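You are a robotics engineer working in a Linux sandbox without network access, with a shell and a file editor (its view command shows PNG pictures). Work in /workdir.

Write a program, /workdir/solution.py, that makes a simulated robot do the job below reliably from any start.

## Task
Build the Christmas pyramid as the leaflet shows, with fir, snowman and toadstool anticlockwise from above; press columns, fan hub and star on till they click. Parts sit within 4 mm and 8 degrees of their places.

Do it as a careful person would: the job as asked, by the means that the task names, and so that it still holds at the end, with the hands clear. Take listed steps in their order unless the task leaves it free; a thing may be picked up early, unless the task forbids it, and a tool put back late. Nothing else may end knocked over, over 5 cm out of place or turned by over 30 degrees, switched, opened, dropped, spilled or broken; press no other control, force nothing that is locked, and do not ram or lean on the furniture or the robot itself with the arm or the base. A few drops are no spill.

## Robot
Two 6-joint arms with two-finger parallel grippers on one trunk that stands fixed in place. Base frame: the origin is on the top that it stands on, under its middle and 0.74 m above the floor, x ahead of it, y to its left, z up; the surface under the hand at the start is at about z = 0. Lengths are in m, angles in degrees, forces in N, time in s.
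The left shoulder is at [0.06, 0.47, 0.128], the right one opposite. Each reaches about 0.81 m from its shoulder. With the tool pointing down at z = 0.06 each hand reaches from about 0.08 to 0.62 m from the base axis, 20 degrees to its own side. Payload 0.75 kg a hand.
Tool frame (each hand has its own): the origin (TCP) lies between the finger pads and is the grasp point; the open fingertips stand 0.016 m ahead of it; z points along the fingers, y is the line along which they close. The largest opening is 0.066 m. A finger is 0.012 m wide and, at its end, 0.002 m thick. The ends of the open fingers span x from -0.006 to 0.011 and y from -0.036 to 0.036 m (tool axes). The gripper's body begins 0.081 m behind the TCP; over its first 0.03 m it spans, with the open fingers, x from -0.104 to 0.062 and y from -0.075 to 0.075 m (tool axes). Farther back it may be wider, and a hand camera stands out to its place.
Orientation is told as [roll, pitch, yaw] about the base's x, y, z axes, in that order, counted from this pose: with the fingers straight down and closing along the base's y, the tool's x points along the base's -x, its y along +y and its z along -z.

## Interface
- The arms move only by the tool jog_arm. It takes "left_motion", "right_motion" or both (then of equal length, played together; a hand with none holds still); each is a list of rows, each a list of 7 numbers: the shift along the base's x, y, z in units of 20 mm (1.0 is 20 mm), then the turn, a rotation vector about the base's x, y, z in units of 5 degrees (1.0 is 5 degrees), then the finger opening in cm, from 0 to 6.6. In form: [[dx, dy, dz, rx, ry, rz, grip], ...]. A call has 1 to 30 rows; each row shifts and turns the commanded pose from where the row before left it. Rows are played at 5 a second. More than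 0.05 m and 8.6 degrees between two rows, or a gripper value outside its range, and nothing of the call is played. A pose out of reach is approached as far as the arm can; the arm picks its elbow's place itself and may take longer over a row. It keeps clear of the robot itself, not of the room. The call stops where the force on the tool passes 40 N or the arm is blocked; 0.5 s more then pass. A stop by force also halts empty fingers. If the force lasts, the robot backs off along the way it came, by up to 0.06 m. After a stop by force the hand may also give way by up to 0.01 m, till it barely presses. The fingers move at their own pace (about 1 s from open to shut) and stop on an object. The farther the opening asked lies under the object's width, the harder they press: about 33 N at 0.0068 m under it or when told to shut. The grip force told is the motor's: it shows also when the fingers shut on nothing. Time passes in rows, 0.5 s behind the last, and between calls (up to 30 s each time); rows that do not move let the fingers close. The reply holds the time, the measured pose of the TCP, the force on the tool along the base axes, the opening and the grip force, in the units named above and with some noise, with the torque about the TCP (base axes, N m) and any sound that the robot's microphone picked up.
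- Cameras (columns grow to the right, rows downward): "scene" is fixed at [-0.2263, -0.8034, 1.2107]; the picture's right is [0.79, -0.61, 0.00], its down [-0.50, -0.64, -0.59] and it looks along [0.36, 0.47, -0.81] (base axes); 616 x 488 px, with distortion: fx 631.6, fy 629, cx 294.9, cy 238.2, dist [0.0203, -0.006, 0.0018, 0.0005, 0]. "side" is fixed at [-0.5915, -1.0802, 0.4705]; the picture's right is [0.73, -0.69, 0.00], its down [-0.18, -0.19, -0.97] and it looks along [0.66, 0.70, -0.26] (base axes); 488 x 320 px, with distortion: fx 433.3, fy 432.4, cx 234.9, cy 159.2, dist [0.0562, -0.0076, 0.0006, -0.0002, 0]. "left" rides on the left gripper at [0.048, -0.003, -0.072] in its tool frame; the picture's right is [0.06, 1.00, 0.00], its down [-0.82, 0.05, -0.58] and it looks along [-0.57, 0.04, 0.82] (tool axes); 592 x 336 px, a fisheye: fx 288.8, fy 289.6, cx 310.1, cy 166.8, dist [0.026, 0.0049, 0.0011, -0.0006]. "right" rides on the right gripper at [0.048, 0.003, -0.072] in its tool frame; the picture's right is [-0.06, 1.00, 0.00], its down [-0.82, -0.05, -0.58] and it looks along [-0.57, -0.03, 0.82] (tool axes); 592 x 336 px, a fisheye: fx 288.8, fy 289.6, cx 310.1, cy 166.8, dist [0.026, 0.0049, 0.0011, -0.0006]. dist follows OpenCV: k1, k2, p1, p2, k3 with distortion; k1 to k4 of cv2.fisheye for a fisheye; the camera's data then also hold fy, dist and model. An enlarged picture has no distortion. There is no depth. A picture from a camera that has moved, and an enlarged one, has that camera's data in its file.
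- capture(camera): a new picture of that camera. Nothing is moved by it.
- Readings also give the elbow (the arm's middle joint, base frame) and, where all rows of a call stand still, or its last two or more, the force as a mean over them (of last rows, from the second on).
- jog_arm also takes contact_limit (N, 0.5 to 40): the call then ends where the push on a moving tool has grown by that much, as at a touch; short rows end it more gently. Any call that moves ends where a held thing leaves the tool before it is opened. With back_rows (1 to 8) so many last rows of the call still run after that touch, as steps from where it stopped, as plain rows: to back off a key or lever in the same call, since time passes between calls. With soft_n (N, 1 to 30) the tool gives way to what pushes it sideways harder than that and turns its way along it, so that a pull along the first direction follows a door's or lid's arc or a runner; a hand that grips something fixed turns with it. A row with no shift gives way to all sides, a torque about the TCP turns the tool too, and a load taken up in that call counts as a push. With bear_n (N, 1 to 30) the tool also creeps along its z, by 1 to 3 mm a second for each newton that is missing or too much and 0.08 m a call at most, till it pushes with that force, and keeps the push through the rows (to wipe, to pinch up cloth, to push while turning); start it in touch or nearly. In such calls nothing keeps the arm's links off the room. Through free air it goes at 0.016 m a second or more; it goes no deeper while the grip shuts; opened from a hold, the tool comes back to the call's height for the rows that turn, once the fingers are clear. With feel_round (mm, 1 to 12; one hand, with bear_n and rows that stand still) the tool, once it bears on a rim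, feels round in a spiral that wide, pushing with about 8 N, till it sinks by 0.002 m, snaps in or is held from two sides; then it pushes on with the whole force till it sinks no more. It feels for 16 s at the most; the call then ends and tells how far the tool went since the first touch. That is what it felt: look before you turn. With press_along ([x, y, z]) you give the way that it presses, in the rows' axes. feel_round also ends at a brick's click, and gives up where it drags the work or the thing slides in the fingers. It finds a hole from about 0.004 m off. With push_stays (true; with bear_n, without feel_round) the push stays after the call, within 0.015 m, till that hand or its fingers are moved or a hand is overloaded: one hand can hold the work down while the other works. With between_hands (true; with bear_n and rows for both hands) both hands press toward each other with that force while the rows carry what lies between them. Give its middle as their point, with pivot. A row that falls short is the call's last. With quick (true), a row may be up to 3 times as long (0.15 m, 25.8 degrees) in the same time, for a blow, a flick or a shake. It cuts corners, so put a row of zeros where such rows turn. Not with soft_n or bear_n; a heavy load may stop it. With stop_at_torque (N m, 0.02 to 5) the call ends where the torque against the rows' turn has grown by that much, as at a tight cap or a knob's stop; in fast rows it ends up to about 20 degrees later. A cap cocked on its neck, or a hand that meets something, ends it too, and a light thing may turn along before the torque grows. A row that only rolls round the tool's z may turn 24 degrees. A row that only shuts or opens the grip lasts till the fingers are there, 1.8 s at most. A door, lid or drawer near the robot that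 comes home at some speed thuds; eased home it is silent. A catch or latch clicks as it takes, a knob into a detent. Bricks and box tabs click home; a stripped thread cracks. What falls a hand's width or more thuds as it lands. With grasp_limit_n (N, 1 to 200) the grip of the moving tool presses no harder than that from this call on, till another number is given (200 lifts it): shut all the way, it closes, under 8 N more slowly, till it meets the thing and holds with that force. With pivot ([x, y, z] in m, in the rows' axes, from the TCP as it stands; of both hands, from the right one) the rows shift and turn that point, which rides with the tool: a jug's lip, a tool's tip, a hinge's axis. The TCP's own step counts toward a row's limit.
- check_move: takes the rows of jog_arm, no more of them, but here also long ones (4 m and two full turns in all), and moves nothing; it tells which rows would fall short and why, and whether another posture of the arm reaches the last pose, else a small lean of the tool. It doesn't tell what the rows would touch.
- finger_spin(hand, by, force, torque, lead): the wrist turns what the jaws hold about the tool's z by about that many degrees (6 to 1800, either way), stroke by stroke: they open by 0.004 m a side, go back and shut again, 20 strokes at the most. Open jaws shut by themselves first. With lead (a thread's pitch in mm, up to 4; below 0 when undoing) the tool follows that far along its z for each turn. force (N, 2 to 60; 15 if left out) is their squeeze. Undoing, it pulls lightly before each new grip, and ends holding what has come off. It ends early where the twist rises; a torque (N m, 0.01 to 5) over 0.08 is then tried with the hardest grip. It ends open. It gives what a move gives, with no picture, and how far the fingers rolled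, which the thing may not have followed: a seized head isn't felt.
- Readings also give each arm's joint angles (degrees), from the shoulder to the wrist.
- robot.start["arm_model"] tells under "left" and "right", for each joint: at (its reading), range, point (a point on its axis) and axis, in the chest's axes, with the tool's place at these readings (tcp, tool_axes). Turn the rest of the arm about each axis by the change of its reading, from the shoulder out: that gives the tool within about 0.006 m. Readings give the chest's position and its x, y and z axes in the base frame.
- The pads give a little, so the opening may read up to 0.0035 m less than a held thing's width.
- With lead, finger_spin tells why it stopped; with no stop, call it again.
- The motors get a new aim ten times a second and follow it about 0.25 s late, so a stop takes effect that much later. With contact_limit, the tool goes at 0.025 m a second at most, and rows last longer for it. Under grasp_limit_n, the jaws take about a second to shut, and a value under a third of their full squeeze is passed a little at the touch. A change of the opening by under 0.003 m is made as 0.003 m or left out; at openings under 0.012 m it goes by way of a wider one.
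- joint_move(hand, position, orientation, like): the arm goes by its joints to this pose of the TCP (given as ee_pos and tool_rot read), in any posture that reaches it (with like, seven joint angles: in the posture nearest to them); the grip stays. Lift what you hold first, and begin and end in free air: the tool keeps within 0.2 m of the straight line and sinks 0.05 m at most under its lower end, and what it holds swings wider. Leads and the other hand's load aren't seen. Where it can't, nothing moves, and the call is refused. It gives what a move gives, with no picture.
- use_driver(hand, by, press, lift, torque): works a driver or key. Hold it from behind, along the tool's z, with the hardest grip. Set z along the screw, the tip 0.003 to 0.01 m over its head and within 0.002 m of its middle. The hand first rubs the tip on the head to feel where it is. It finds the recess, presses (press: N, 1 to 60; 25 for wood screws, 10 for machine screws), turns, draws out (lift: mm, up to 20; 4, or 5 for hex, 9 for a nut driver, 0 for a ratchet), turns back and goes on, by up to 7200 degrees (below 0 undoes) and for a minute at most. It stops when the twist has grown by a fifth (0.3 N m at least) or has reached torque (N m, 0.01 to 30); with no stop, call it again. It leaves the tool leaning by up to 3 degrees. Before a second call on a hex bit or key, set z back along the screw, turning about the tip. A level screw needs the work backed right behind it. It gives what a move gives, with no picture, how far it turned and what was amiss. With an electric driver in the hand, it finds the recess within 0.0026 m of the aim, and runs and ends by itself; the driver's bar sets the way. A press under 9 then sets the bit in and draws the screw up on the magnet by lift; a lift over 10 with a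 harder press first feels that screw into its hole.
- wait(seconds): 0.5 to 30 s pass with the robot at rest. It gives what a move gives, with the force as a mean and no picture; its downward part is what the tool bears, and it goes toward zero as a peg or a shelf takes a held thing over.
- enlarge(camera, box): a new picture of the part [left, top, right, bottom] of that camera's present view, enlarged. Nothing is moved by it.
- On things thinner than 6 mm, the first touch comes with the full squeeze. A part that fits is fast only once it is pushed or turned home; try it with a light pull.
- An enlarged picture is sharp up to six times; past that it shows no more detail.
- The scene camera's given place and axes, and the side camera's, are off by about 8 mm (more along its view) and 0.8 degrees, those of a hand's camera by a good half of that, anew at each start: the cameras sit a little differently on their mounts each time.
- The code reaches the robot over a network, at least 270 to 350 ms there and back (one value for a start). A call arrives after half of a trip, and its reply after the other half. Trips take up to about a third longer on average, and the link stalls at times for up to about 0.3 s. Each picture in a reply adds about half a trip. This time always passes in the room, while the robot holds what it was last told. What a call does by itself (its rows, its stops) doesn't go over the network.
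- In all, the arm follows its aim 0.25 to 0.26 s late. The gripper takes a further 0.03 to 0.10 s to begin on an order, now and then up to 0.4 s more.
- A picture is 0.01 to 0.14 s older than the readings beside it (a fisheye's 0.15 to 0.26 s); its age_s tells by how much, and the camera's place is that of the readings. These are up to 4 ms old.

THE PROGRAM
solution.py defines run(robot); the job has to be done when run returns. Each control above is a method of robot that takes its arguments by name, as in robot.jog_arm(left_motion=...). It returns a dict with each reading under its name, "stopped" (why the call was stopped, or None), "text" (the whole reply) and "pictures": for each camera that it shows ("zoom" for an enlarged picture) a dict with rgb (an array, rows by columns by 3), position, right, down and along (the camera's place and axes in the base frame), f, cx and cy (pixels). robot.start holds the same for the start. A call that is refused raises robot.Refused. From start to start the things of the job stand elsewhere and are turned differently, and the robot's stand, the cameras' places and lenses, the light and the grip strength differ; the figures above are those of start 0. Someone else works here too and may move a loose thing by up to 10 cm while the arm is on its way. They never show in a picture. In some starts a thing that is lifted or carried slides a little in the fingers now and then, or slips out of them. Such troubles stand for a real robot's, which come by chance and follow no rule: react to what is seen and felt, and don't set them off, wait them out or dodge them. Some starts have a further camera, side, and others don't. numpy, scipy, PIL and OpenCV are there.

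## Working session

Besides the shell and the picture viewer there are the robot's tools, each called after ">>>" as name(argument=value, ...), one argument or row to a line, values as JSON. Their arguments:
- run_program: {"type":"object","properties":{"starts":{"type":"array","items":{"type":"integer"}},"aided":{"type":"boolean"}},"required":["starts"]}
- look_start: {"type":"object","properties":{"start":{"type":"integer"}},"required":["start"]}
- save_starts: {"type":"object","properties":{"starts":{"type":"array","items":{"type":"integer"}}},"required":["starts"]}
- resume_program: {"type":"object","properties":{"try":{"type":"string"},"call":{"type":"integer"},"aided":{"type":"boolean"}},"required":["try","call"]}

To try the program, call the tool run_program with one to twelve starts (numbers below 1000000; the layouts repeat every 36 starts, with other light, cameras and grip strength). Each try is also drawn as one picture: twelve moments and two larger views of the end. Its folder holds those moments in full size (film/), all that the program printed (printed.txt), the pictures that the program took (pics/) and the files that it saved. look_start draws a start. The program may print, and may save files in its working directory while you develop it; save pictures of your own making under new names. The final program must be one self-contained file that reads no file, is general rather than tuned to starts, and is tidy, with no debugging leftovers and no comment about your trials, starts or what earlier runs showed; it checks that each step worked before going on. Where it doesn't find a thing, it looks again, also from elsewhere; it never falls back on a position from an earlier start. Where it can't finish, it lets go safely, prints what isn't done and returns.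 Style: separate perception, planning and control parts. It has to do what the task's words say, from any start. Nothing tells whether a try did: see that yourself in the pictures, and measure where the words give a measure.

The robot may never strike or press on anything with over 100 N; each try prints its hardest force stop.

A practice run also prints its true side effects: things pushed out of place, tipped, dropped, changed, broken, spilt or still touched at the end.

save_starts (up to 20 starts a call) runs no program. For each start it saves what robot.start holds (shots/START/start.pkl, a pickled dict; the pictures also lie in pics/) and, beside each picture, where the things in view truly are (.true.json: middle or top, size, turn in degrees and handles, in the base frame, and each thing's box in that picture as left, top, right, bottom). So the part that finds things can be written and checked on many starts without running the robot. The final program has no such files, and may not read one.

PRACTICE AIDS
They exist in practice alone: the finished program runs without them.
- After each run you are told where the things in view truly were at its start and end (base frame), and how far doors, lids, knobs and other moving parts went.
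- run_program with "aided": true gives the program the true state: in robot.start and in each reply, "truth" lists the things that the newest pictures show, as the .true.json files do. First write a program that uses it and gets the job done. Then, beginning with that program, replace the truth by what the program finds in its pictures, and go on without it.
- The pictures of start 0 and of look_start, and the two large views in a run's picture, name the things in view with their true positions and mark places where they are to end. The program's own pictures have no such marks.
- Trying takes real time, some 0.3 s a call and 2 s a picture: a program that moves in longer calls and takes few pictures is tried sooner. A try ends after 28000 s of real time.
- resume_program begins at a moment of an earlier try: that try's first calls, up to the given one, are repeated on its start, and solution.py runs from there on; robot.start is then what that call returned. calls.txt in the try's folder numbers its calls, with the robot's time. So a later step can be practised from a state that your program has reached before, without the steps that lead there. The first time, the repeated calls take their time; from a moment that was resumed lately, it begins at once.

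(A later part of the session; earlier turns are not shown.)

>>> run_program(
  starts=[126,124,20,21,22,23,24,25,26,27,28,29],
)

```text
start 126: the program ran to its end; ended at 2004 s after 802 calls; force stops 0; side effects: none; picture: runs/037_start126/film.png
truly, at the start (base frame, m): round pyramid base middle [0.38, 0.056, 0.023], turned -89.0 degrees; spindle turntable middle [0.279, -0.169, 0.068], turned -122.0 degrees; little fir middle [0.304, -0.287, 0.028], turned 13.0 degrees; little snowman middle [0.073, -0.155, 0.026], turned 35.0 degrees; little toadstool middle [0.345, -0.467, 0.021], turned 29.0 degrees; thin taper middle [0.457, -0.408, 0.04], turned -95.0 degrees; thin taper middle [0.511, -0.413, 0.04], turned -95.0 degrees; thin taper middle [0.566, -0.418, 0.04], turned -95.0 degrees; three-armed yoke middle [0.436, -0.19, 0.006], turned -88.0 degrees; fan vane middle [0.22, 0.373, 0.008], turned 84.0 degrees; fan vane middle [0.447, 0.181, 0.012], turned 14.0 degrees; fan vane middle [0.357, 0.331, 0.03], turned 172.0 degrees; fan vane middle [0.539, 0.473, 0.008], turned 9.0 degrees; fan vane middle [0.208, 0.045, 0.008], turned -92.0 degrees; fan vane middle [0.383, 0.477, 0.008], turned -10.0 degrees; turned column middle [0.462, -0.352, 0.078], turned -95.0 degrees
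truly, at the end (base frame, m): round pyramid base middle [0.38, 0.056, 0.023], turned -88.0 degrees; spindle turntable middle [0.38, 0.056, 0.096], turned 57.0 degrees; little fir middle [0.35, 0.04, 0.064], turned -161.0 degrees; little snowman middle [0.409, 0.037, 0.062], turned -105.0 degrees; little toadstool middle [0.382, 0.089, 0.057], turned -48.0 degrees; thin taper middle [0.425, -0.016, 0.058], turned -12.0 degrees; thin taper middle [0.42, 0.129, 0.058], turned -59.0 degrees; thin taper middle [0.296, 0.053, 0.058], turned -71.0 degrees; three-armed yoke middle [0.398, 0.056, 0.135], turned -88.0 degrees; fan vane middle [0.325, 0.083, 0.169], turned 154.0 degrees; fan vane middle [0.384, -0.006, 0.169], turned -86.0 degrees; fan vane middle [0.432, 0.09, 0.169], turned 33.0 degrees; fan vane middle [0.436, 0.028, 0.169], turned -27.0 degrees; fan vane middle [0.329, 0.021, 0.169], turned -146.0 degrees; fan vane middle [0.376, 0.118, 0.169], turned 94.0 degrees; turned column middle [0.449, 0.058, 0.083], turned 65.0 degrees
183 s: right arm fits the turntable.
255 s: right arm moves the toadstool.
285 s: left arm fits the toadstool.
332 s: right arm fits the snowman.
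390 s: right arm fits the fir.
437 s: left arm moves the vane.
476 s: left arm moves the vane.
510 s: left arm moves the star.
546 s: left arm moves the vane.
658 s: right arm moves the vane.
770 s: right arm moves the vane.
890 s: right arm fits the column.
964 s: right arm fits the column.
1024 s: right arm fits the column.
1082 s: right arm moves the taper.
1118 s: left arm fits the taper.
1170 s: right arm fits the taper.
1225 s: right arm fits the taper.
1282 s: right arm fits the yoke.
1336 s: left arm fits the hub.
1401 s: left arm fits the vane.
1456 s: left arm fits the vane.
1456 s: the left arm finds no way with the vane; taking stock.
1526 s: left arm fits the vane.
1584 s: left arm fits the vane.
1630 s: left arm fits the vane.
1682 s: left arm fits the vane.
1746 s: right arm moves the vane.
1826 s: right arm fits the vane.
1889 s: left arm moves the star.
1927 s: left arm fits the star.
The pyramid is built.

start 124: the program ran to its end; ended at 2033 s after 798 calls; force stops 0; side effects: none; picture: runs/037_start124/film.png
truly, at the start (base frame, m): round pyramid base middle [0.366, 0.014, 0.023], turned -80.0 degrees; spindle turntable middle [0.282, -0.202, 0.068], turned -8.0 degrees; little fir middle [0.231, -0.307, 0.028], turned -164.0 degrees; little snowman middle [0.074, -0.185, 0.026], turned 3.0 degrees; little toadstool middle [0.232, -0.488, 0.021], turned -72.0 degrees; thin taper middle [0.371, -0.412, 0.04], turned -73.0 degrees; thin taper middle [0.424, -0.396, 0.04], turned -73.0 degrees; thin taper middle [0.477, -0.38, 0.04], turned -73.0 degrees; three-armed yoke middle [0.447, -0.195, 0.006], turned -90.0 degrees; fan vane middle [0.239, 0.413, 0.008], turned -172.0 degrees; fan vane middle [0.184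, 0.327, 0.008], turned 34.0 degrees; fan vane middle [0.365, 0.257, 0.013], turned -93.0 degrees; fan vane middle [0.539, 0.284, 0.008], turned -16.0 degrees; fan vane middle [0.557, 0.452, 0.008], turned 50.0 degrees; fan vane middle [0.398, 0.494, 0.008], turned 55.0 degrees; turned column middle [0.355, -0.358, 0.078], turned -73.0 degrees
truly, at the end (base frame, m): round pyramid base middle [0.365, 0.013, 0.023], turned -80.0 degrees; spindle turntable middle [0.365, 0.013, 0.096], turned 160.0 degrees; little fir middle [0.332, 0.007, 0.064], turned -30.0 degrees; little snowman middle [0.387, -0.013, 0.062], turned -142.0 degrees; little toadstool middle [0.376, 0.045, 0.057], turned 40.0 degrees; thin taper middle [0.283, -0.002, 0.058], turned 123.0 degrees; thin taper middle [0.394, 0.092, 0.058], turned -4.0 degrees; thin taper middle [0.42, -0.051, 0.058], turned -179.0 degrees; three-armed yoke middle [0.382, 0.016, 0.135], turned -80.0 degrees; fan vane middle [0.397, -0.04, 0.169], turned -59.0 degrees; fan vane middle [0.427, 0.014, 0.169], turned 1.0 degrees; fan vane middle [0.333, 0.066, 0.169], turned 121.0 degrees; fan vane middle [0.335, -0.042, 0.169], turned -119.0 degrees; fan vane middle [0.303, 0.011, 0.169], turned -179.0 degrees; fan vane middle [0.395, 0.067, 0.169], turned 61.0 degrees; turned column middle [0.321, 0.066, 0.083], turned -32.0 degrees
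189 s: right arm fits the turntable.
272 s: right arm fits the toadstool.
299 s: the toadstool sits badly in the fingers; taking stock.
410 s: left arm fits the toadstool.
466 s: right arm fits the snowman.
532 s: right arm fits the fir.
581 s: left arm moves the vane.
625 s: left arm moves the vane.
735 s: left arm moves the vane.
860 s: left arm moves the star.
897 s: right arm fits the column.
979 s: right arm fits the column.
1040 s: right arm fits the column.
1091 s: right arm moves the taper.
1120 s: left arm fits the taper.
1171 s: right arm fits the taper.
1234 s: right arm fits the taper.
1308 s: right arm fits the yoke.
1386 s: left arm fits the hub.
1456 s: left arm fits the vane.
1501 s: left arm fits the vane.
1561 s: left arm fits the vane.
1609 s: left arm fits the vane.
1684 s: left arm fits the vane.
1750 s: left arm moves the vane.
1778 s: left arm fits the vane.
1825 s: left arm fits the star.
1898 s: the star is not seen to be home; taking stock.
1984 s: left arm fits the star.
The pyramid is built.

start 20: the program ran to its end; ended at 1543 s after 613 calls; force stops 0; side effects: none; picture: runs/037_start20/film.png
truly, at the start (base frame, m): round pyramid base middle [0.34, 0.02, 0.023], turned -90.0 degrees; spindle turntable middle [0.305, -0.188, 0.068], turned -99.0 degrees; little fir middle [0.178, -0.281, 0.028], turned -118.0 degrees; little snowman middle [0.492, -0.471, 0.026], turned 43.0 degrees; little toadstool middle [0.317, -0.458, 0.021], turned 132.0 degrees; thin taper middle [0.406, -0.37, 0.04], turned -100.0 degrees; thin taper middle [0.46, -0.379, 0.04], turned -100.0 degrees; thin taper middle [0.515, -0.389, 0.04], turned -100.0 degrees; three-armed yoke middle [0.45, -0.192, 0.006], turned -89.0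 degrees; fan vane middle [0.309, 0.481, 0.008], turned -133.0 degrees; fan vane middle [0.262, 0.29, 0.008], turned -112.0 degrees; fan vane middle [0.5, 0.4, 0.008], turned -97.0 degrees; fan vane middle [0.195, 0.299, 0.008], turned -99.0 degrees; fan vane middle [0.164, 0.139, 0.008], turned -11.0 degrees; fan vane middle [0.308, 0.184, 0.008], turned 10.0 degrees; turned column middle [0.416, -0.315, 0.078], turned -100.0 degrees
truly, at the end (base frame, m): round pyramid base middle [0.34, 0.02, 0.023], turned -90.0 degrees; spindle turntable middle [0.34, 0.02, 0.096], turned 24.0 degrees; little fir middle [0.307, 0.024, 0.064], turned -21.0 degrees; little snowman middle [0.354, -0.011, 0.062], turned -33.0 degrees; little toadstool middle [0.36, 0.047, 0.057], turned -110.0 degrees; thin taper middle [0.382, -0.053, 0.058], turned 144.0 degrees; thin taper middle [0.382, 0.093, 0.058], turned 100.0 degrees; thin taper middle [0.256, 0.02, 0.058], turned -88.0 degrees; three-armed yoke middle [0.331, 0.005, 0.135], turned 150.0 degrees; fan vane middle [0.311, -0.035, 0.169], turned -118.0 degrees; fan vane middle [0.307, 0.072, 0.169], turned 122.0 degrees; fan vane middle [0.373, -0.032, 0.169], turned -58.0 degrees; fan vane middle [0.369, 0.075, 0.169], turned 62.0 degrees; fan vane middle [0.402, 0.023, 0.169], turned 2.0 degrees; fan vane middle [0.278, 0.018, 0.169], turned -178.0 degrees; turned column middle [0.306, 0.08, 0.083], turned -61.0 degrees
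185 s: right arm fits the turntable.
251 s: right arm fits the toadstool.
312 s: right arm fits the snowman.
366 s: right arm fits the fir.
410 s: right arm moves the star.
442 s: right arm fits the column.
503 s: right arm fits the column.
570 s: right arm fits the column.
628 s: right arm moves the taper.
664 s: left arm fits the taper.
719 s: right arm fits the taper.
774 s: right arm fits the taper.
839 s: right arm fits the yoke.
893 s: left arm fits the hub.
958 s: left arm fits the vane.
1009 s: left arm fits the vane.
1056 s: left arm fits the vane.
1115 s: left arm fits the vane.
1198 s: left arm fits the vane.
1260 s: left arm moves the vane.
1294 s: left arm fits the vane.
1339 s: right arm fits the star.
1419 s: the star is not seen to be home; taking stock.
1505 s: right arm fits the star.
The pyramid is built.

start 21: the program ran to its end; ended at 1447 s after 551 calls; force stops 0; side effects: none; picture: runs/037_start21/film.png
truly, at the start (base frame, m): round pyramid base middle [0.282, 0.029, 0.023], turned 171.0 degrees; spindle turntable middle [0.176, -0.169, 0.068], turned -174.0 degrees; little fir middle [0.184, -0.369, 0.028], turned -164.0 degrees; little snowman middle [0.275, -0.358, 0.026], turned -42.0 degrees; little toadstool middle [0.606, -0.243, 0.021], turned -35.0 degrees; thin taper middle [0.358, -0.371, 0.04], turned -102.0 degrees; thin taper middle [0.411, -0.382, 0.04], turned -102.0 degrees; thin taper middle [0.465, -0.394, 0.04], turned -102.0 degrees; three-armed yoke middle [0.402, -0.185, 0.006], turned -90.0 degrees; fan vane middle [0.353, 0.39, 0.03], turned -180.0 degrees; fan vane middle [0.536, 0.463, 0.008], turned -72.0 degrees; fan vane middle [0.186, 0.379, 0.008], turned 162.0 degrees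; fan vane middle [0.477, 0.32, 0.03], turned 0.0 degrees; fan vane middle [0.323, 0.48, 0.008], turned -4.0 degrees; fan vane middle [0.389, 0.19, 0.008], turned 168.0 degrees; turned column middle [0.369, -0.316, 0.078], turned -102.0 degrees
truly, at the end (base frame, m): round pyramid base middle [0.281, 0.03, 0.023], turned 170.0 degrees; spindle turntable middle [0.281, 0.03, 0.096], turned 12.0 degrees; little fir middle [0.289, -0.004, 0.064], turned 88.0 degrees; little snowman middle [0.306, 0.053, 0.062], turned -33.0 degrees; little toadstool middle [0.248, 0.04, 0.057], turned -56.0 degrees; thin taper middle [0.345, -0.024, 0.058], turned 5.0 degrees; thin taper middle [0.295, 0.112, 0.058], turned 81.0 degrees; thin taper middle [0.202, 0.001, 0.058], turned -177.0 degrees; three-armed yoke middle [0.297, 0.035, 0.135], turned -70.0 degrees; fan vane middle [0.253, 0.085, 0.169], turned 117.0 degrees; fan vane middle [0.343, 0.026, 0.169], turned -3.0 degrees; fan vane middle [0.309, -0.025, 0.169], turned -63.0 degrees; fan vane middle [0.315, 0.082, 0.169], turned 57.0 degrees; fan vane middle [0.219, 0.033, 0.169], turned 177.0 degrees; fan vane middle [0.247, -0.022, 0.169], turned -123.0 degrees; turned column middle [0.269, -0.038, 0.083], turned -66.0 degrees
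194 s: right arm fits the turntable.
254 s: right arm fits the snowman.
306 s: right arm moves the toadstool.
339 s: left arm fits the toadstool.
383 s: right arm fits the fir.
446 s: left arm moves the vane.
493 s: left arm moves the star.
533 s: right arm fits the column.
590 s: right arm fits the column.
648 s: right arm fits the column.
704 s: right arm moves the taper.
747 s: left arm fits the taper.
800 s: right arm fits the taper.
852 s: right arm fits the taper.
916 s: right arm fits the yoke.
965 s: left arm fits the hub.
1027 s: left arm fits the vane.
1086 s: left arm fits the vane.
1137 s: left arm fits the vane.
1195 s: left arm fits the vane.
1250 s: left arm fits the vane.
1302 s: left arm moves the vane.
1336 s: left arm fits the vane.
1385 s: left arm fits the star.
The pyramid is built.

start 22: the program ran to its end; ended at 1746 s after 666 calls; force stops 0; side effects: none; picture: runs/037_start22/film.png
truly, at the start (base frame, m): round pyramid base middle [0.346, 0.078, 0.023], turned 99.0 degrees; spindle turntable middle [0.289, -0.133, 0.068], turned 1.0 degrees; little fir middle [0.565, -0.361, 0.028], turned -58.0 degrees; little snowman middle [0.189, -0.047, 0.026], turned 96.0 degrees; little toadstool middle [0.157, -0.299, 0.021], turned -3.0 degrees; thin taper middle [0.352, -0.32, 0.04], turned -106.0 degrees; thin taper middle [0.405, -0.334, 0.04], turned -106.0 degrees; thin taper middle [0.458, -0.349, 0.04], turned -106.0 degrees; three-armed yoke middle [0.447, -0.145, 0.006], turned -90.0 degrees; fan vane middle [0.282, 0.465, 0.008], turned 89.0 degrees; fan vane middle [0.509, 0.51, 0.008], turned 154.0 degrees; fan vane middle [0.353, 0.37, 0.03], turned 180.0 degrees; fan vane middle [0.194, 0.442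, 0.008], turned 85.0 degrees; fan vane middle [0.353, 0.27, 0.008], turned -69.0 degrees; fan vane middle [0.517, 0.388, 0.008], turned -26.0 degrees; turned column middle [0.367, -0.266, 0.078], turned -106.0 degrees
truly, at the end (base frame, m): round pyramid base middle [0.346, 0.078, 0.023], turned 99.0 degrees; spindle turntable middle [0.346, 0.078, 0.096], turned -153.0 degrees; little fir middle [0.327, 0.049, 0.064], turned 13.0 degrees; little snowman middle [0.38, 0.076, 0.062], turned 63.0 degrees; little toadstool middle [0.33, 0.108, 0.057], turned 85.0 degrees; thin taper middle [0.429, 0.09, 0.058], turned 74.0 degrees; thin taper middle [0.293, 0.143, 0.058], turned 25.0 degrees; thin taper middle [0.315, -0.001, 0.058], turned -54.0 degrees; three-armed yoke middle [0.356, 0.065, 0.135], turned -141.0 degrees; fan vane middle [0.308, 0.127, 0.169], turned 127.0 degrees; fan vane middle [0.383, 0.028, 0.169], turned -53.0 degrees; fan vane middle [0.321, 0.021, 0.169], turned -113.0 degrees; fan vane middle [0.284, 0.07, 0.169], turned -173.0 degrees; fan vane middle [0.407, 0.085, 0.169], turned 7.0 degrees; fan vane middle [0.37, 0.135, 0.169], turned 67.0 degrees; turned column middle [0.371, 0.142, 0.083], turned 170.0 degrees
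186 s: right arm fits the turntable.
250 s: right arm moves the toadstool.
280 s: left arm fits the toadstool.
347 s: left arm fits the snowman.
410 s: right arm fits the fir.
485 s: left arm moves the vane.
529 s: left arm moves the vane.
566 s: left arm moves the star.
600 s: right arm moves the column.
633 s: left arm fits the column.
702 s: right arm fits the column.
782 s: right arm fits the column.
851 s: right arm fits the taper.
912 s: right arm moves the taper.
943 s: left arm fits the taper.
1012 s: right arm fits the taper.
1090 s: right arm fits the yoke.
1142 s: left arm fits the hub.
1209 s: left arm fits the vane.
1310 s: left arm fits the vane.
1364 s: left arm fits the vane.
1422 s: left arm fits the vane.
1472 s: left arm fits the vane.
1544 s: left arm moves the vane.
1586 s: left arm fits the vane.
1649 s: right arm fits the star.
The pyramid is built.

start 23: the program ran to its end; ended at 1455 s after 549 calls; force stops 0; side effects: none; picture: runs/037_start23/film.png
truly, at the start (base frame, m): round pyramid base middle [0.369, 0.03, 0.023], turned -106.0 degrees; spindle turntable middle [0.083, -0.22, 0.068], turned 28.0 degrees; little fir middle [0.138, 0.0, 0.028], turned -150.0 degrees; little snowman middle [0.224, -0.284, 0.026], turned -19.0 degrees; little toadstool middle [0.156, -0.077, 0.021], turned -78.0 degrees; thin taper middle [0.364, -0.471, 0.04], turned -56.0 degrees; thin taper middle [0.409, -0.44, 0.04], turned -56.0 degrees; thin taper middle [0.455, -0.409, 0.04], turned -56.0 degrees; three-armed yoke middle [0.42, -0.221, 0.006], turned -106.0 degrees; fan vane middle [0.377, 0.428, 0.008], turned -158.0 degrees; fan vane middle [0.513, 0.468, 0.008], turned 73.0 degrees; fan vane middle [0.218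, 0.413, 0.008], turned 119.0 degrees; fan vane middle [0.252, 0.278, 0.008], turned 66.0 degrees; fan vane middle [0.334, 0.256, 0.008], turned 50.0 degrees; fan vane middle [0.458, 0.211, 0.03], turned -8.0 degrees; turned column middle [0.332, -0.425, 0.078], turned -56.0 degrees
truly, at the end (base frame, m): round pyramid base middle [0.368, 0.03, 0.023], turned -106.0 degrees; spindle turntable middle [0.368, 0.03, 0.096], turned -31.0 degrees; little fir middle [0.402, 0.029, 0.064], turned -91.0 degrees; little snowman middle [0.352, 0.06, 0.062], turned 154.0 degrees; little toadstool middle [0.351, 0.0, 0.057], turned 120.0 degrees; thin taper middle [0.389, -0.052, 0.058], turned 178.0 degrees; thin taper middle [0.287, 0.053, 0.058], turned -33.0 degrees; thin taper middle [0.429, 0.089, 0.058], turned -24.0 degrees; three-armed yoke middle [0.365, 0.046, 0.135], turned 14.0 degrees; fan vane middle [0.43, 0.034, 0.169], turned 3.0 degrees; fan vane middle [0.306, 0.026, 0.169], turned -176.0 degrees; fan vane middle [0.34, -0.026, 0.169], turned -116.0 degrees; fan vane middle [0.402, -0.022, 0.169], turned -57.0 degrees; fan vane middle [0.396, 0.085, 0.169], turned 64.0 degrees; fan vane middle [0.334, 0.082, 0.169], turned 124.0 degrees; turned column middle [0.352, 0.097, 0.083], turned -150.0 degrees
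187 s: right arm fits the turntable.
274 s: left arm fits the fir.
333 s: right arm fits the snowman.
399 s: right arm fits the toadstool.
459 s: left arm moves the vane.
502 s: right arm fits the column.
562 s: right arm fits the column.
605 s: right arm fits the column.
651 s: right arm moves the taper.
680 s: left arm fits the taper.
736 s: right arm fits the taper.
792 s: right arm fits the taper.
849 s: right arm fits the yoke.
908 s: left arm fits the hub.
976 s: left arm fits the vane.
1045 s: left arm fits the vane.
1114 s: left arm fits the vane.
1165 s: left arm fits the vane.
1251 s: left arm fits the vane.
1307 s: left arm fits the vane.
1390 s: left arm fits the star.
The pyramid is built.

start 24: the program ran to its end; ended at 2333 s after 929 calls; force stops 0; side effects: none; picture: runs/037_start24/film.png
truly, at the start (base frame, m): round pyramid base middle [0.344, -0.036, 0.023], turned 5.0 degrees; spindle turntable middle [0.04, -0.311, 0.068], turned 85.0 degrees; little fir middle [0.276, -0.546, 0.028], turned 166.0 degrees; little snowman middle [0.107, -0.118, 0.026], turned -129.0 degrees; little toadstool middle [0.195, -0.201, 0.021], turned 45.0 degrees; thin taper middle [0.324, -0.468, 0.04], turned -75.0 degrees; thin taper middle [0.377, -0.453, 0.04], turned -75.0 degrees; thin taper middle [0.43, -0.439, 0.04], turned -75.0 degrees; three-armed yoke middle [0.35, -0.248, 0.006], turned 82.0 degrees; fan vane middle [0.156, 0.341, 0.008], turned 165.0 degrees; fan vane middle [0.459, 0.309, 0.008], turned -162.0 degrees; fan vane middle [0.323, 0.389, 0.013], turned -112.0 degrees; fan vane middle [0.454, 0.42, 0.008], turned -51.0 degrees; fan vane middle [0.293, 0.246, 0.008], turned 72.0 degrees; fan vane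 middle [0.161, 0.006, 0.008], turned -2.0 degrees; turned column middle [0.309, -0.414, 0.078], turned -75.0 degrees
truly, at the end (base frame, m): round pyramid base middle [0.343, -0.037, 0.023], turned 4.0 degrees; spindle turntable middle [0.343, -0.037, 0.096], turned 118.0 degrees; little fir middle [0.314, -0.019, 0.064], turned -62.0 degrees; little snowman middle [0.342, -0.071, 0.062], turned 157.0 degrees; little toadstool middle [0.373, -0.021, 0.057], turned 5.0 degrees; thin taper middle [0.412, 0.01, 0.058], turned -173.0 degrees; thin taper middle [0.349, -0.121, 0.058], turned 15.0 degrees; thin taper middle [0.268, -0.001, 0.058], turned -90.0 degrees; three-armed yoke middle [0.359, -0.045, 0.135], turned -116.0 degrees; fan vane middle [0.36, 0.023, 0.169], turned 74.0 degrees; fan vane middle [0.403, -0.022, 0.169], turned 14.0 degrees; fan vane middle [0.326, -0.097, 0.169], turned -106.0 degrees; fan vane middle [0.386, -0.082, 0.169], turned -46.0 degrees; fan vane middle [0.3, 0.008, 0.169], turned 134.0 degrees; fan vane middle [0.283, -0.052, 0.169], turned -166.0 degrees; turned column middle [0.286, -0.076, 0.083], turned 96.0 degrees
194 s: right arm fits the turntable.
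270 s: right arm fits the fir.
319 s: right arm fits the snowman.
361 s: right arm fits the toadstool.
372 s: the toadstool is not where it was; taking stock.
452 s: right arm fits the toadstool.
510 s: left arm moves the vane.
563 s: left arm moves the vane.
600 s: left arm moves the vane.
714 s: left arm moves the star.
760 s: right arm fits the column.
818 s: right arm fits the column.
868 s: right arm fits the column.
929 s: right arm fits the taper.
999 s: right arm fits the taper.
1085 s: right arm fits the taper.
1136 s: right arm fits the yoke.
1203 s: left arm fits the hub.
1280 s: left arm fits the vane.
1353 s: left arm fits the vane.
1446 s: left arm fits the vane.
1528 s: left arm fits the vane.
1605 s: the vane is not seen to be home; taking stock.
1701 s: right arm fits the vane.
1726 s: left arm moves the vane.
1772 s: left arm fits the vane.
1843 s: the vane is not seen to be home; taking stock.
1930 s: left arm moves the star.
2004 s: left arm fits the vane.
2069 s: left arm fits the star.
2069 s: the left arm finds no way with the star; taking stock.
2148 s: left arm fits the star.
2154 s: the left arm finds no way with the star; taking stock.
2227 s: left arm moves the star.
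2267 s: left arm fits the star.
The pyramid is built.

start 25: the program ran to its end; ended at 1626 s after 601 calls; force stops 0; side effects: none; picture: runs/037_start25/film.png
truly, at the start (base frame, m): round pyramid base middle [0.364, -0.065, 0.023], turned -87.0 degrees; spindle turntable middle [0.215, -0.289, 0.068], turned -86.0 degrees; little fir middle [0.199, -0.186, 0.028], turned -99.0 degrees; little snowman middle [0.272, -0.493, 0.026], turned -141.0 degrees; little toadstool middle [0.086, -0.266, 0.021], turned 127.0 degrees; thin taper middle [0.396, -0.532, 0.04], turned -82.0 degrees; thin taper middle [0.451, -0.525, 0.04], turned -82.0 degrees; thin taper middle [0.505, -0.517, 0.04], turned -82.0 degrees; three-armed yoke middle [0.362, -0.322, 0.006], turned -78.0 degrees; fan vane middle [0.572, 0.326, 0.008], turned -59.0 degrees; fan vane middle [0.178, 0.262, 0.008], turned 150.0 degrees; fan vane middle [0.155, 0.126, 0.008], turned -155.0 degrees; fan vane middle [0.44, 0.369, 0.008], turned -119.0 degrees; fan vane middle [0.343, 0.107, 0.008], turned -136.0 degrees; fan vane middle [0.517, 0.189, 0.008], turned -129.0 degrees; turned column middle [0.388, -0.477, 0.078], turned -82.0 degrees
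truly, at the end (base frame, m): round pyramid base middle [0.364, -0.065, 0.023], turned -87.0 degrees; spindle turntable middle [0.364, -0.065, 0.096], turned 132.0 degrees; little fir middle [0.371, -0.098, 0.064], turned 140.0 degrees; little snowman middle [0.389, -0.042, 0.062], turned 43.0 degrees; little toadstool middle [0.331, -0.054, 0.057], turned -75.0 degrees; thin taper middle [0.409, -0.136, 0.058], turned 44.0 degrees; thin taper middle [0.28, -0.069, 0.058], turned -48.0 degrees; thin taper middle [0.403, 0.009, 0.058], turned 120.0 degrees; three-armed yoke middle [0.356, -0.08, 0.135], turned 153.0 degrees; fan vane middle [0.424, -0.079, 0.169], turned -13.0 degrees; fan vane middle [0.382, -0.124, 0.169], turned -73.0 degrees; fan vane middle [0.406, -0.019, 0.169], turned 47.0 degrees; fan vane middle [0.322, -0.111, 0.169], turned -133.0 degrees; fan vane middle [0.303, -0.051, 0.169], turned 167.0 degrees; fan vane middle [0.345, -0.006, 0.169], turned 107.0 degrees; turned column middle [0.327, -0.007, 0.083], turned -8.0 degrees
184 s: right arm fits the turntable.
265 s: right arm fits the toadstool.
316 s: right arm fits the snowman.
362 s: right arm fits the fir.
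415 s: left arm moves the vane.
456 s: left arm moves the vane.
492 s: right arm fits the column.
556 s: right arm fits the column.
622 s: right arm fits the column.
678 s: right arm fits the taper.
747 s: right arm fits the taper.
818 s: right arm fits the taper.
875 s: right arm fits the yoke.
940 s: right arm fits the hub.
998 s: right arm fits the vane.
1050 s: right arm fits the vane.
1114 s: left arm fits the vane.
1211 s: left arm fits the vane.
1276 s: left arm moves the vane.
1318 s: right arm fits the vane.
1385 s: left arm moves the vane.
1432 s: right arm fits the vane.
1504 s: left arm fits the star.
The pyramid is built.

start 26: the program ran to its end; ended at 2063 s after 794 calls; force stops 0; side effects: none; picture: runs/037_start26/film.png
truly, at the start (base frame, m): round pyramid base middle [0.382, 0.016, 0.023], turned -94.0 degrees; spindle turntable middle [0.175, -0.201, 0.068], turned -16.0 degrees; little fir middle [0.177, -0.372, 0.028], turned -117.0 degrees; little snowman middle [0.307, -0.171, 0.026], turned -148.0 degrees; little toadstool middle [0.14, -0.316, 0.021], turned 22.0 degrees; thin taper middle [0.379, -0.417, 0.04], turned -80.0 degrees; thin taper middle [0.433, -0.407, 0.04], turned -80.0 degrees; thin taper middle [0.487, -0.397, 0.04], turned -80.0 degrees; three-armed yoke middle [0.443, -0.188, 0.006], turned -93.0 degrees; fan vane middle [0.221, 0.382, 0.008], turned -15.0 degrees; fan vane middle [0.483, 0.389, 0.03], turned 0.0 degrees; fan vane middle [0.364, 0.469, 0.008], turned -26.0 degrees; fan vane middle [0.483, 0.465, 0.008], turned -162.0 degrees; fan vane middle [0.207, 0.296, 0.008], turned 38.0 degrees; fan vane middle [0.475, 0.193, 0.008], turned -129.0 degrees; turned column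 middle [0.369, -0.362, 0.078], turned -80.0 degrees
truly, at the end (base frame, m): round pyramid base middle [0.382, 0.016, 0.023], turned -93.0 degrees; spindle turntable middle [0.381, 0.016, 0.096], turned 27.0 degrees; little fir middle [0.4, 0.045, 0.064], turned -37.0 degrees; little snowman middle [0.347, 0.018, 0.062], turned 114.0 degrees; little toadstool middle [0.397, -0.014, 0.057], turned -133.0 degrees; thin taper middle [0.42, -0.059, 0.058], turned -4.0 degrees; thin taper middle [0.428, 0.087, 0.058], turned -53.0 degrees; thin taper middle [0.298, 0.02, 0.058], turned -63.0 degrees; three-armed yoke middle [0.374, 0.031, 0.135], turned 27.0 degrees; fan vane middle [0.443, 0.022, 0.169], turned 6.0 degrees; fan vane middle [0.32, 0.01, 0.17], turned -174.0 degrees; fan vane middle [0.407, 0.072, 0.169], turned 66.0 degrees; fan vane middle [0.417, -0.035, 0.169], turned -54.0 degrees; fan vane middle [0.356, -0.041, 0.169], turned -114.0 degrees; fan vane middle [0.345, 0.066, 0.169], turned 126.0 degrees; turned column middle [0.351, 0.078, 0.083], turned -45.0 degrees
204 s: right arm fits the turntable.
228 s: the turntable is not where it was; taking stock.
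306 s: right arm fits the turntable.
366 s: right arm fits the toadstool.
415 s: right arm fits the fir.
466 s: right arm fits the snowman.
517 s: left arm moves the vane.
572 s: left arm moves the vane.
614 s: left arm moves the vane.
643 s: left arm moves the star.
689 s: right arm fits the column.
765 s: right arm fits the column.
817 s: right arm fits the column.
879 s: right arm moves the taper.
912 s: left arm fits the taper.
974 s: right arm fits the taper.
1035 s: right arm fits the taper.
1078 s: right arm fits the yoke.
1155 s: left arm fits the hub.
1228 s: left arm fits the vane.
1278 s: left arm fits the vane.
1336 s: left arm fits the vane.
1491 s: left arm fits the vane.
1544 s: left arm fits the vane.
1622 s: the vane is not seen to be home; taking stock.
1713 s: right arm fits the vane.
1762 s: the vane is not seen to be home; taking stock.
1885 s: left arm fits the vane.
1999 s: left arm fits the star.
The pyramid is built.

start 27: the program ran to its end; ended at 2186 s after 857 calls; force stops 0; side effects: none; picture: runs/037_start27/film.png
truly, at the start (base frame, m): round pyramid base middle [0.335, 0.011, 0.023], turned -90.0 degrees; spindle turntable middle [0.23, -0.172, 0.068], turned -176.0 degrees; little fir middle [0.125, -0.215, 0.028], turned 139.0 degrees; little snowman middle [0.36, -0.455, 0.026], turned -168.0 degrees; little toadstool middle [0.567, -0.256, 0.021], turned 32.0 degrees; thin taper middle [0.357, -0.373, 0.04], turned -92.0 degrees; thin taper middle [0.412, -0.375, 0.04], turned -92.0 degrees; thin taper middle [0.467, -0.377, 0.04], turned -92.0 degrees; three-armed yoke middle [0.404, -0.189, 0.006], turned -85.0 degrees; fan vane middle [0.259, 0.408, 0.008], turned 60.0 degrees; fan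 vane middle [0.478, 0.442, 0.008], turned -27.0 degrees; fan vane middle [0.181, 0.296, 0.008], turned -75.0 degrees; fan vane middle [0.564, 0.296, 0.008], turned -84.0 degrees; fan vane middle [0.39, 0.179, 0.008], turned -35.0 degrees; fan vane middle [0.339, 0.29, 0.008], turned 92.0 degrees; turned column middle [0.359, -0.317, 0.078], turned -92.0 degrees
truly, at the end (base frame, m): round pyramid base middle [0.335, 0.011, 0.023], turned -90.0 degrees; spindle turntable middle [0.335, 0.011, 0.096], turned -25.0 degrees; little fir middle [0.321, -0.019, 0.064], turned -35.0 degrees; little snowman middle [0.369, 0.014, 0.062], turned 150.0 degrees; little toadstool middle [0.315, 0.039, 0.057], turned -68.0 degrees; thin taper middle [0.251, 0.012, 0.058], turned 58.0 degrees; thin taper middle [0.378, 0.084, 0.058], turned 165.0 degrees; thin taper middle [0.377, -0.062, 0.058], turned 165.0 degrees; three-armed yoke middle [0.352, 0.011, 0.135], turned -90.0 degrees; fan vane middle [0.371, -0.039, 0.169], turned -54.0 degrees; fan vane middle [0.31, -0.046, 0.169], turned -114.0 degrees; fan vane middle [0.299, 0.061, 0.169], turned 126.0 degrees; fan vane middle [0.273, 0.004, 0.169], turned -174.0 degrees; fan vane middle [0.36, 0.068, 0.169], turned 66.0 degrees; fan vane middle [0.397, 0.018, 0.169], turned 6.0 degrees; turned column middle [0.301, 0.071, 0.083], turned -63.0 degrees
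187 s: right arm fits the turntable.
252 s: right arm fits the toadstool.
295 s: right arm fits the snowman.
345 s: right arm fits the fir.
414 s: left arm moves the vane.
455 s: left arm moves the star.
489 s: right arm fits the column.
545 s: right arm fits the column.
632 s: right arm fits the column.
683 s: right arm moves the taper.
717 s: left arm fits the taper.
804 s: right arm fits the taper.
875 s: right arm fits the taper.
945 s: right arm fits the yoke.
1101 s: left arm fits the hub.
1163 s: left arm fits the vane.
1220 s: left arm fits the vane.
1286 s: left arm fits the vane.
1344 s: left arm fits the vane.
1405 s: left arm moves the vane.
1436 s: left arm fits the vane.
1489 s: left arm moves the vane.
1527 s: left arm fits the vane.
1536 s: the vane is not where it was; taking stock.
1613 s: left arm moves the vane.
1736 s: left arm moves the vane.
1784 s: left arm fits the vane.
1846 s: left arm fits the star.
1846 s: the left arm finds no way with the star; taking stock.
1926 s: left arm fits the star.
2034 s: the star is not seen to be home; taking stock.
2133 s: left arm fits the star.
The pyramid is built.

start 28: the program ran to its end; ended at 1700 s after 671 calls; force stops 0; side effects: none; picture: runs/037_start28/film.png
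truly, at the start (base frame, m): round pyramid base middle [0.34, 0.02, 0.023], turned -90.0 degrees; spindle turntable middle [0.131, -0.06, 0.068], turned 177.0 degrees; little fir middle [0.202, -0.219, 0.028], turned 36.0 degrees; little snowman middle [0.201, -0.34, 0.026], turned 92.0 degrees; little toadstool middle [0.353, -0.428, 0.021], turned 60.0 degrees; thin taper middle [0.494, -0.391, 0.04], turned -79.0 degrees; thin taper middle [0.548, -0.381, 0.04], turned -79.0 degrees; thin taper middle [0.602, -0.37, 0.04], turned -79.0 degrees; three-armed yoke middle [0.355, -0.206, 0.006], turned -87.0 degrees; fan vane middle [0.277, 0.172, 0.008], turned -7.0 degrees; fan vane middle [0.508, 0.359, 0.008], turned 8.0 degrees; fan vane middle [0.317, 0.476, 0.008], turned 179.0 degrees; fan vane middle [0.467, 0.466, 0.008], turned -2.0 degrees; fan vane middle [0.307, 0.3, 0.008], turned -77.0 degrees; fan vane middle [0.147, 0.318, 0.008], turned 179.0 degrees; turned column middle [0.483, -0.336, 0.078], turned -79.0 degrees
truly, at the end (base frame, m): round pyramid base middle [0.34, 0.02, 0.023], turned -90.0 degrees; spindle turntable middle [0.34, 0.02, 0.096], turned 26.0 degrees; little fir middle [0.356, -0.011, 0.064], turned -102.0 degrees; little snowman middle [0.359, 0.049, 0.062], turned 60.0 degrees; little toadstool middle [0.306, 0.022, 0.057], turned -100.0 degrees; thin taper middle [0.256, 0.02, 0.058], turned 85.0 degrees; thin taper middle [0.382, 0.093, 0.058], turned 12.0 degrees; thin taper middle [0.383, -0.053, 0.058], turned 21.0 degrees; three-armed yoke middle [0.358, 0.019, 0.135], turned -90.0 degrees; fan vane middle [0.402, 0.023, 0.169], turned 2.0 degrees; fan vane middle [0.278, 0.017, 0.169], turned -178.0 degrees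; fan vane middle [0.369, 0.075, 0.169], turned 62.0 degrees; fan vane middle [0.307, 0.073, 0.169], turned 122.0 degrees; fan vane middle [0.312, -0.035, 0.169], turned -118.0 degrees; fan vane middle [0.374, -0.032, 0.169], turned -58.0 degrees; turned column middle [0.409, 0.02, 0.083], turned -28.0 degrees
188 s: right arm fits the turntable.
216 s: the turntable is not where it was; taking stock.
296 s: right arm fits the turntable.
315 s: the turntable has been moved; taking stock.
393 s: right arm fits the turntable.
456 s: right arm fits the snowman.
504 s: right arm fits the toadstool.
557 s: right arm fits the fir.
611 s: left arm moves the star.
651 s: right arm fits the column.
718 s: right arm fits the column.
777 s: right arm fits the column.
822 s: right arm moves the taper.
851 s: left arm fits the taper.
932 s: right arm fits the taper.
1010 s: right arm fits the taper.
1066 s: right arm fits the yoke.
1139 s: left arm fits the hub.
1200 s: left arm fits the vane.
1244 s: left arm fits the vane.
1317 s: left arm fits the vane.
1471 s: left arm fits the vane.
1534 s: left arm fits the vane.
1581 s: left arm fits the vane.
1636 s: left arm fits the star.
The pyramid is built.

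start 29: the program ran to its end; ended at 1912 s after 738 calls; force stops 0; side effects: none; picture: runs/037_start29/film.png
truly, at the start (base frame, m): round pyramid base middle [0.328, 0.009, 0.023], turned -85.0 degrees; spindle turntable middle [0.227, -0.467, 0.068], turned -17.0 degrees; little fir middle [0.238, -0.299, 0.028], turned -100.0 degrees; little snowman middle [0.34, -0.193, 0.026], turned -41.0 degrees; little toadstool middle [0.371, -0.487, 0.021], turned 102.0 degrees; thin taper middle [0.442, -0.423, 0.04], turned -89.0 degrees; thin taper middle [0.497, -0.422, 0.04], turned -89.0 degrees; thin taper middle [0.552, -0.421, 0.04], turned -89.0 degrees; three-armed yoke middle [0.442, -0.196, 0.006], turned -88.0 degrees; fan vane middle [0.173, 0.305, 0.008], turned -52.0 degrees; fan vane middle [0.524, 0.353, 0.008], turned -174.0 degrees; fan vane middle [0.474, 0.27, 0.008], turned 64.0 degrees; fan vane middle [0.473, 0.484, 0.008], turned 19.0 degrees; fan vane middle [0.366, 0.163, 0.008], turned 170.0 degrees; fan vane middle [0.169, 0.164, 0.008], turned 70.0 degrees; turned column middle [0.441, -0.367, 0.078], turned -89.0 degrees
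truly, at the end (base frame, m): round pyramid base middle [0.328, 0.009, 0.023], turned -85.0 degrees; spindle turntable middle [0.328, 0.009, 0.096], turned -99.0 degrees; little fir middle [0.34, -0.023, 0.064], turned 125.0 degrees; little snowman middle [0.35, 0.035, 0.062], turned -77.0 degrees; little toadstool middle [0.295, 0.014, 0.057], turned 122.0 degrees; thin taper middle [0.245, 0.001, 0.058], turned -55.0 degrees; thin taper middle [0.363, 0.085, 0.058], turned 31.0 degrees; thin taper middle [0.377, -0.06, 0.058], turned 21.0 degrees; three-armed yoke middle [0.318, 0.023, 0.135], turned 35.0 degrees; fan vane middle [0.266, 0.014, 0.169], turned 175.0 degrees; fan vane middle [0.39, 0.004, 0.169], turned -5.0 degrees; fan vane middle [0.363, 0.06, 0.169], turned 55.0 degrees; fan vane middle [0.301, 0.065, 0.169], turned 115.0 degrees; fan vane middle [0.354, -0.047, 0.169], turned -65.0 degrees; fan vane middle [0.293, -0.042, 0.169], turned -125.0 degrees; turned column middle [0.288, 0.065, 0.083], turned -39.0 degrees
217 s: right arm fits the turntable.
297 s: right arm fits the toadstool.
303 s: the toadstool is not where it was; taking stock.
380 s: right arm moves the toadstool.
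427 s: left arm fits the toadstool.
486 s: right arm fits the snowman.
589 s: right arm fits the fir.
642 s: left arm moves the vane.
678 s: left arm moves the vane.
710 s: left arm moves the vane.
746 s: left arm moves the vane.
788 s: left arm moves the star.
816 s: right arm fits the column.
877 s: right arm fits the column.
935 s: right arm fits the column.
990 s: right arm moves the taper.
1019 s: left arm fits the taper.
1095 s: right arm fits the taper.
1147 s: right arm fits the taper.
1204 s: right arm fits the yoke.
1264 s: left arm fits the hub.
1325 s: left arm fits the vane.
1368 s: left arm fits the vane.
1436 s: left arm fits the vane.
1532 s: left arm fits the vane.
1576 s: left arm fits the vane.
1631 s: left arm fits the vane.
1631 s: the left arm finds no way with the vane; taking stock.
1763 s: left arm fits the vane.
1837 s: left arm fits the star.
The pyramid is built.
```

```bash
cd /workdir; ls; ls runs | tail -15; grep -n "MOST_SECONDS" solution.py src/*.py; cmp solution.py /tmp/solution_0837.py && echo same; ls runs/037_start20
```

```text
dev
pics
runs
shots
solution.py
src
start0
tools
036_start52
036_start54
036_start55
037_start124
037_start126
037_start20
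037_start21
037_start22
037_start23
037_start24
037_start25
037_start26
037_start27
037_start28
037_start29
solution.py:2442:    MOST_MOVES, MOST_SETBACKS, MOST_SECONDS = 120, 20, 2450
solution.py:2741:                if self.bench.clock > self.MOST_SECONDS:
src/90_job.py:61:    MOST_MOVES, MOST_SETBACKS, MOST_SECONDS = 120, 20, 2450
src/90_job.py:365:                if self.bench.clock > self.MOST_SECONDS:
same
calls.txt
film
film.png
pics
printed.txt
solution.py
```

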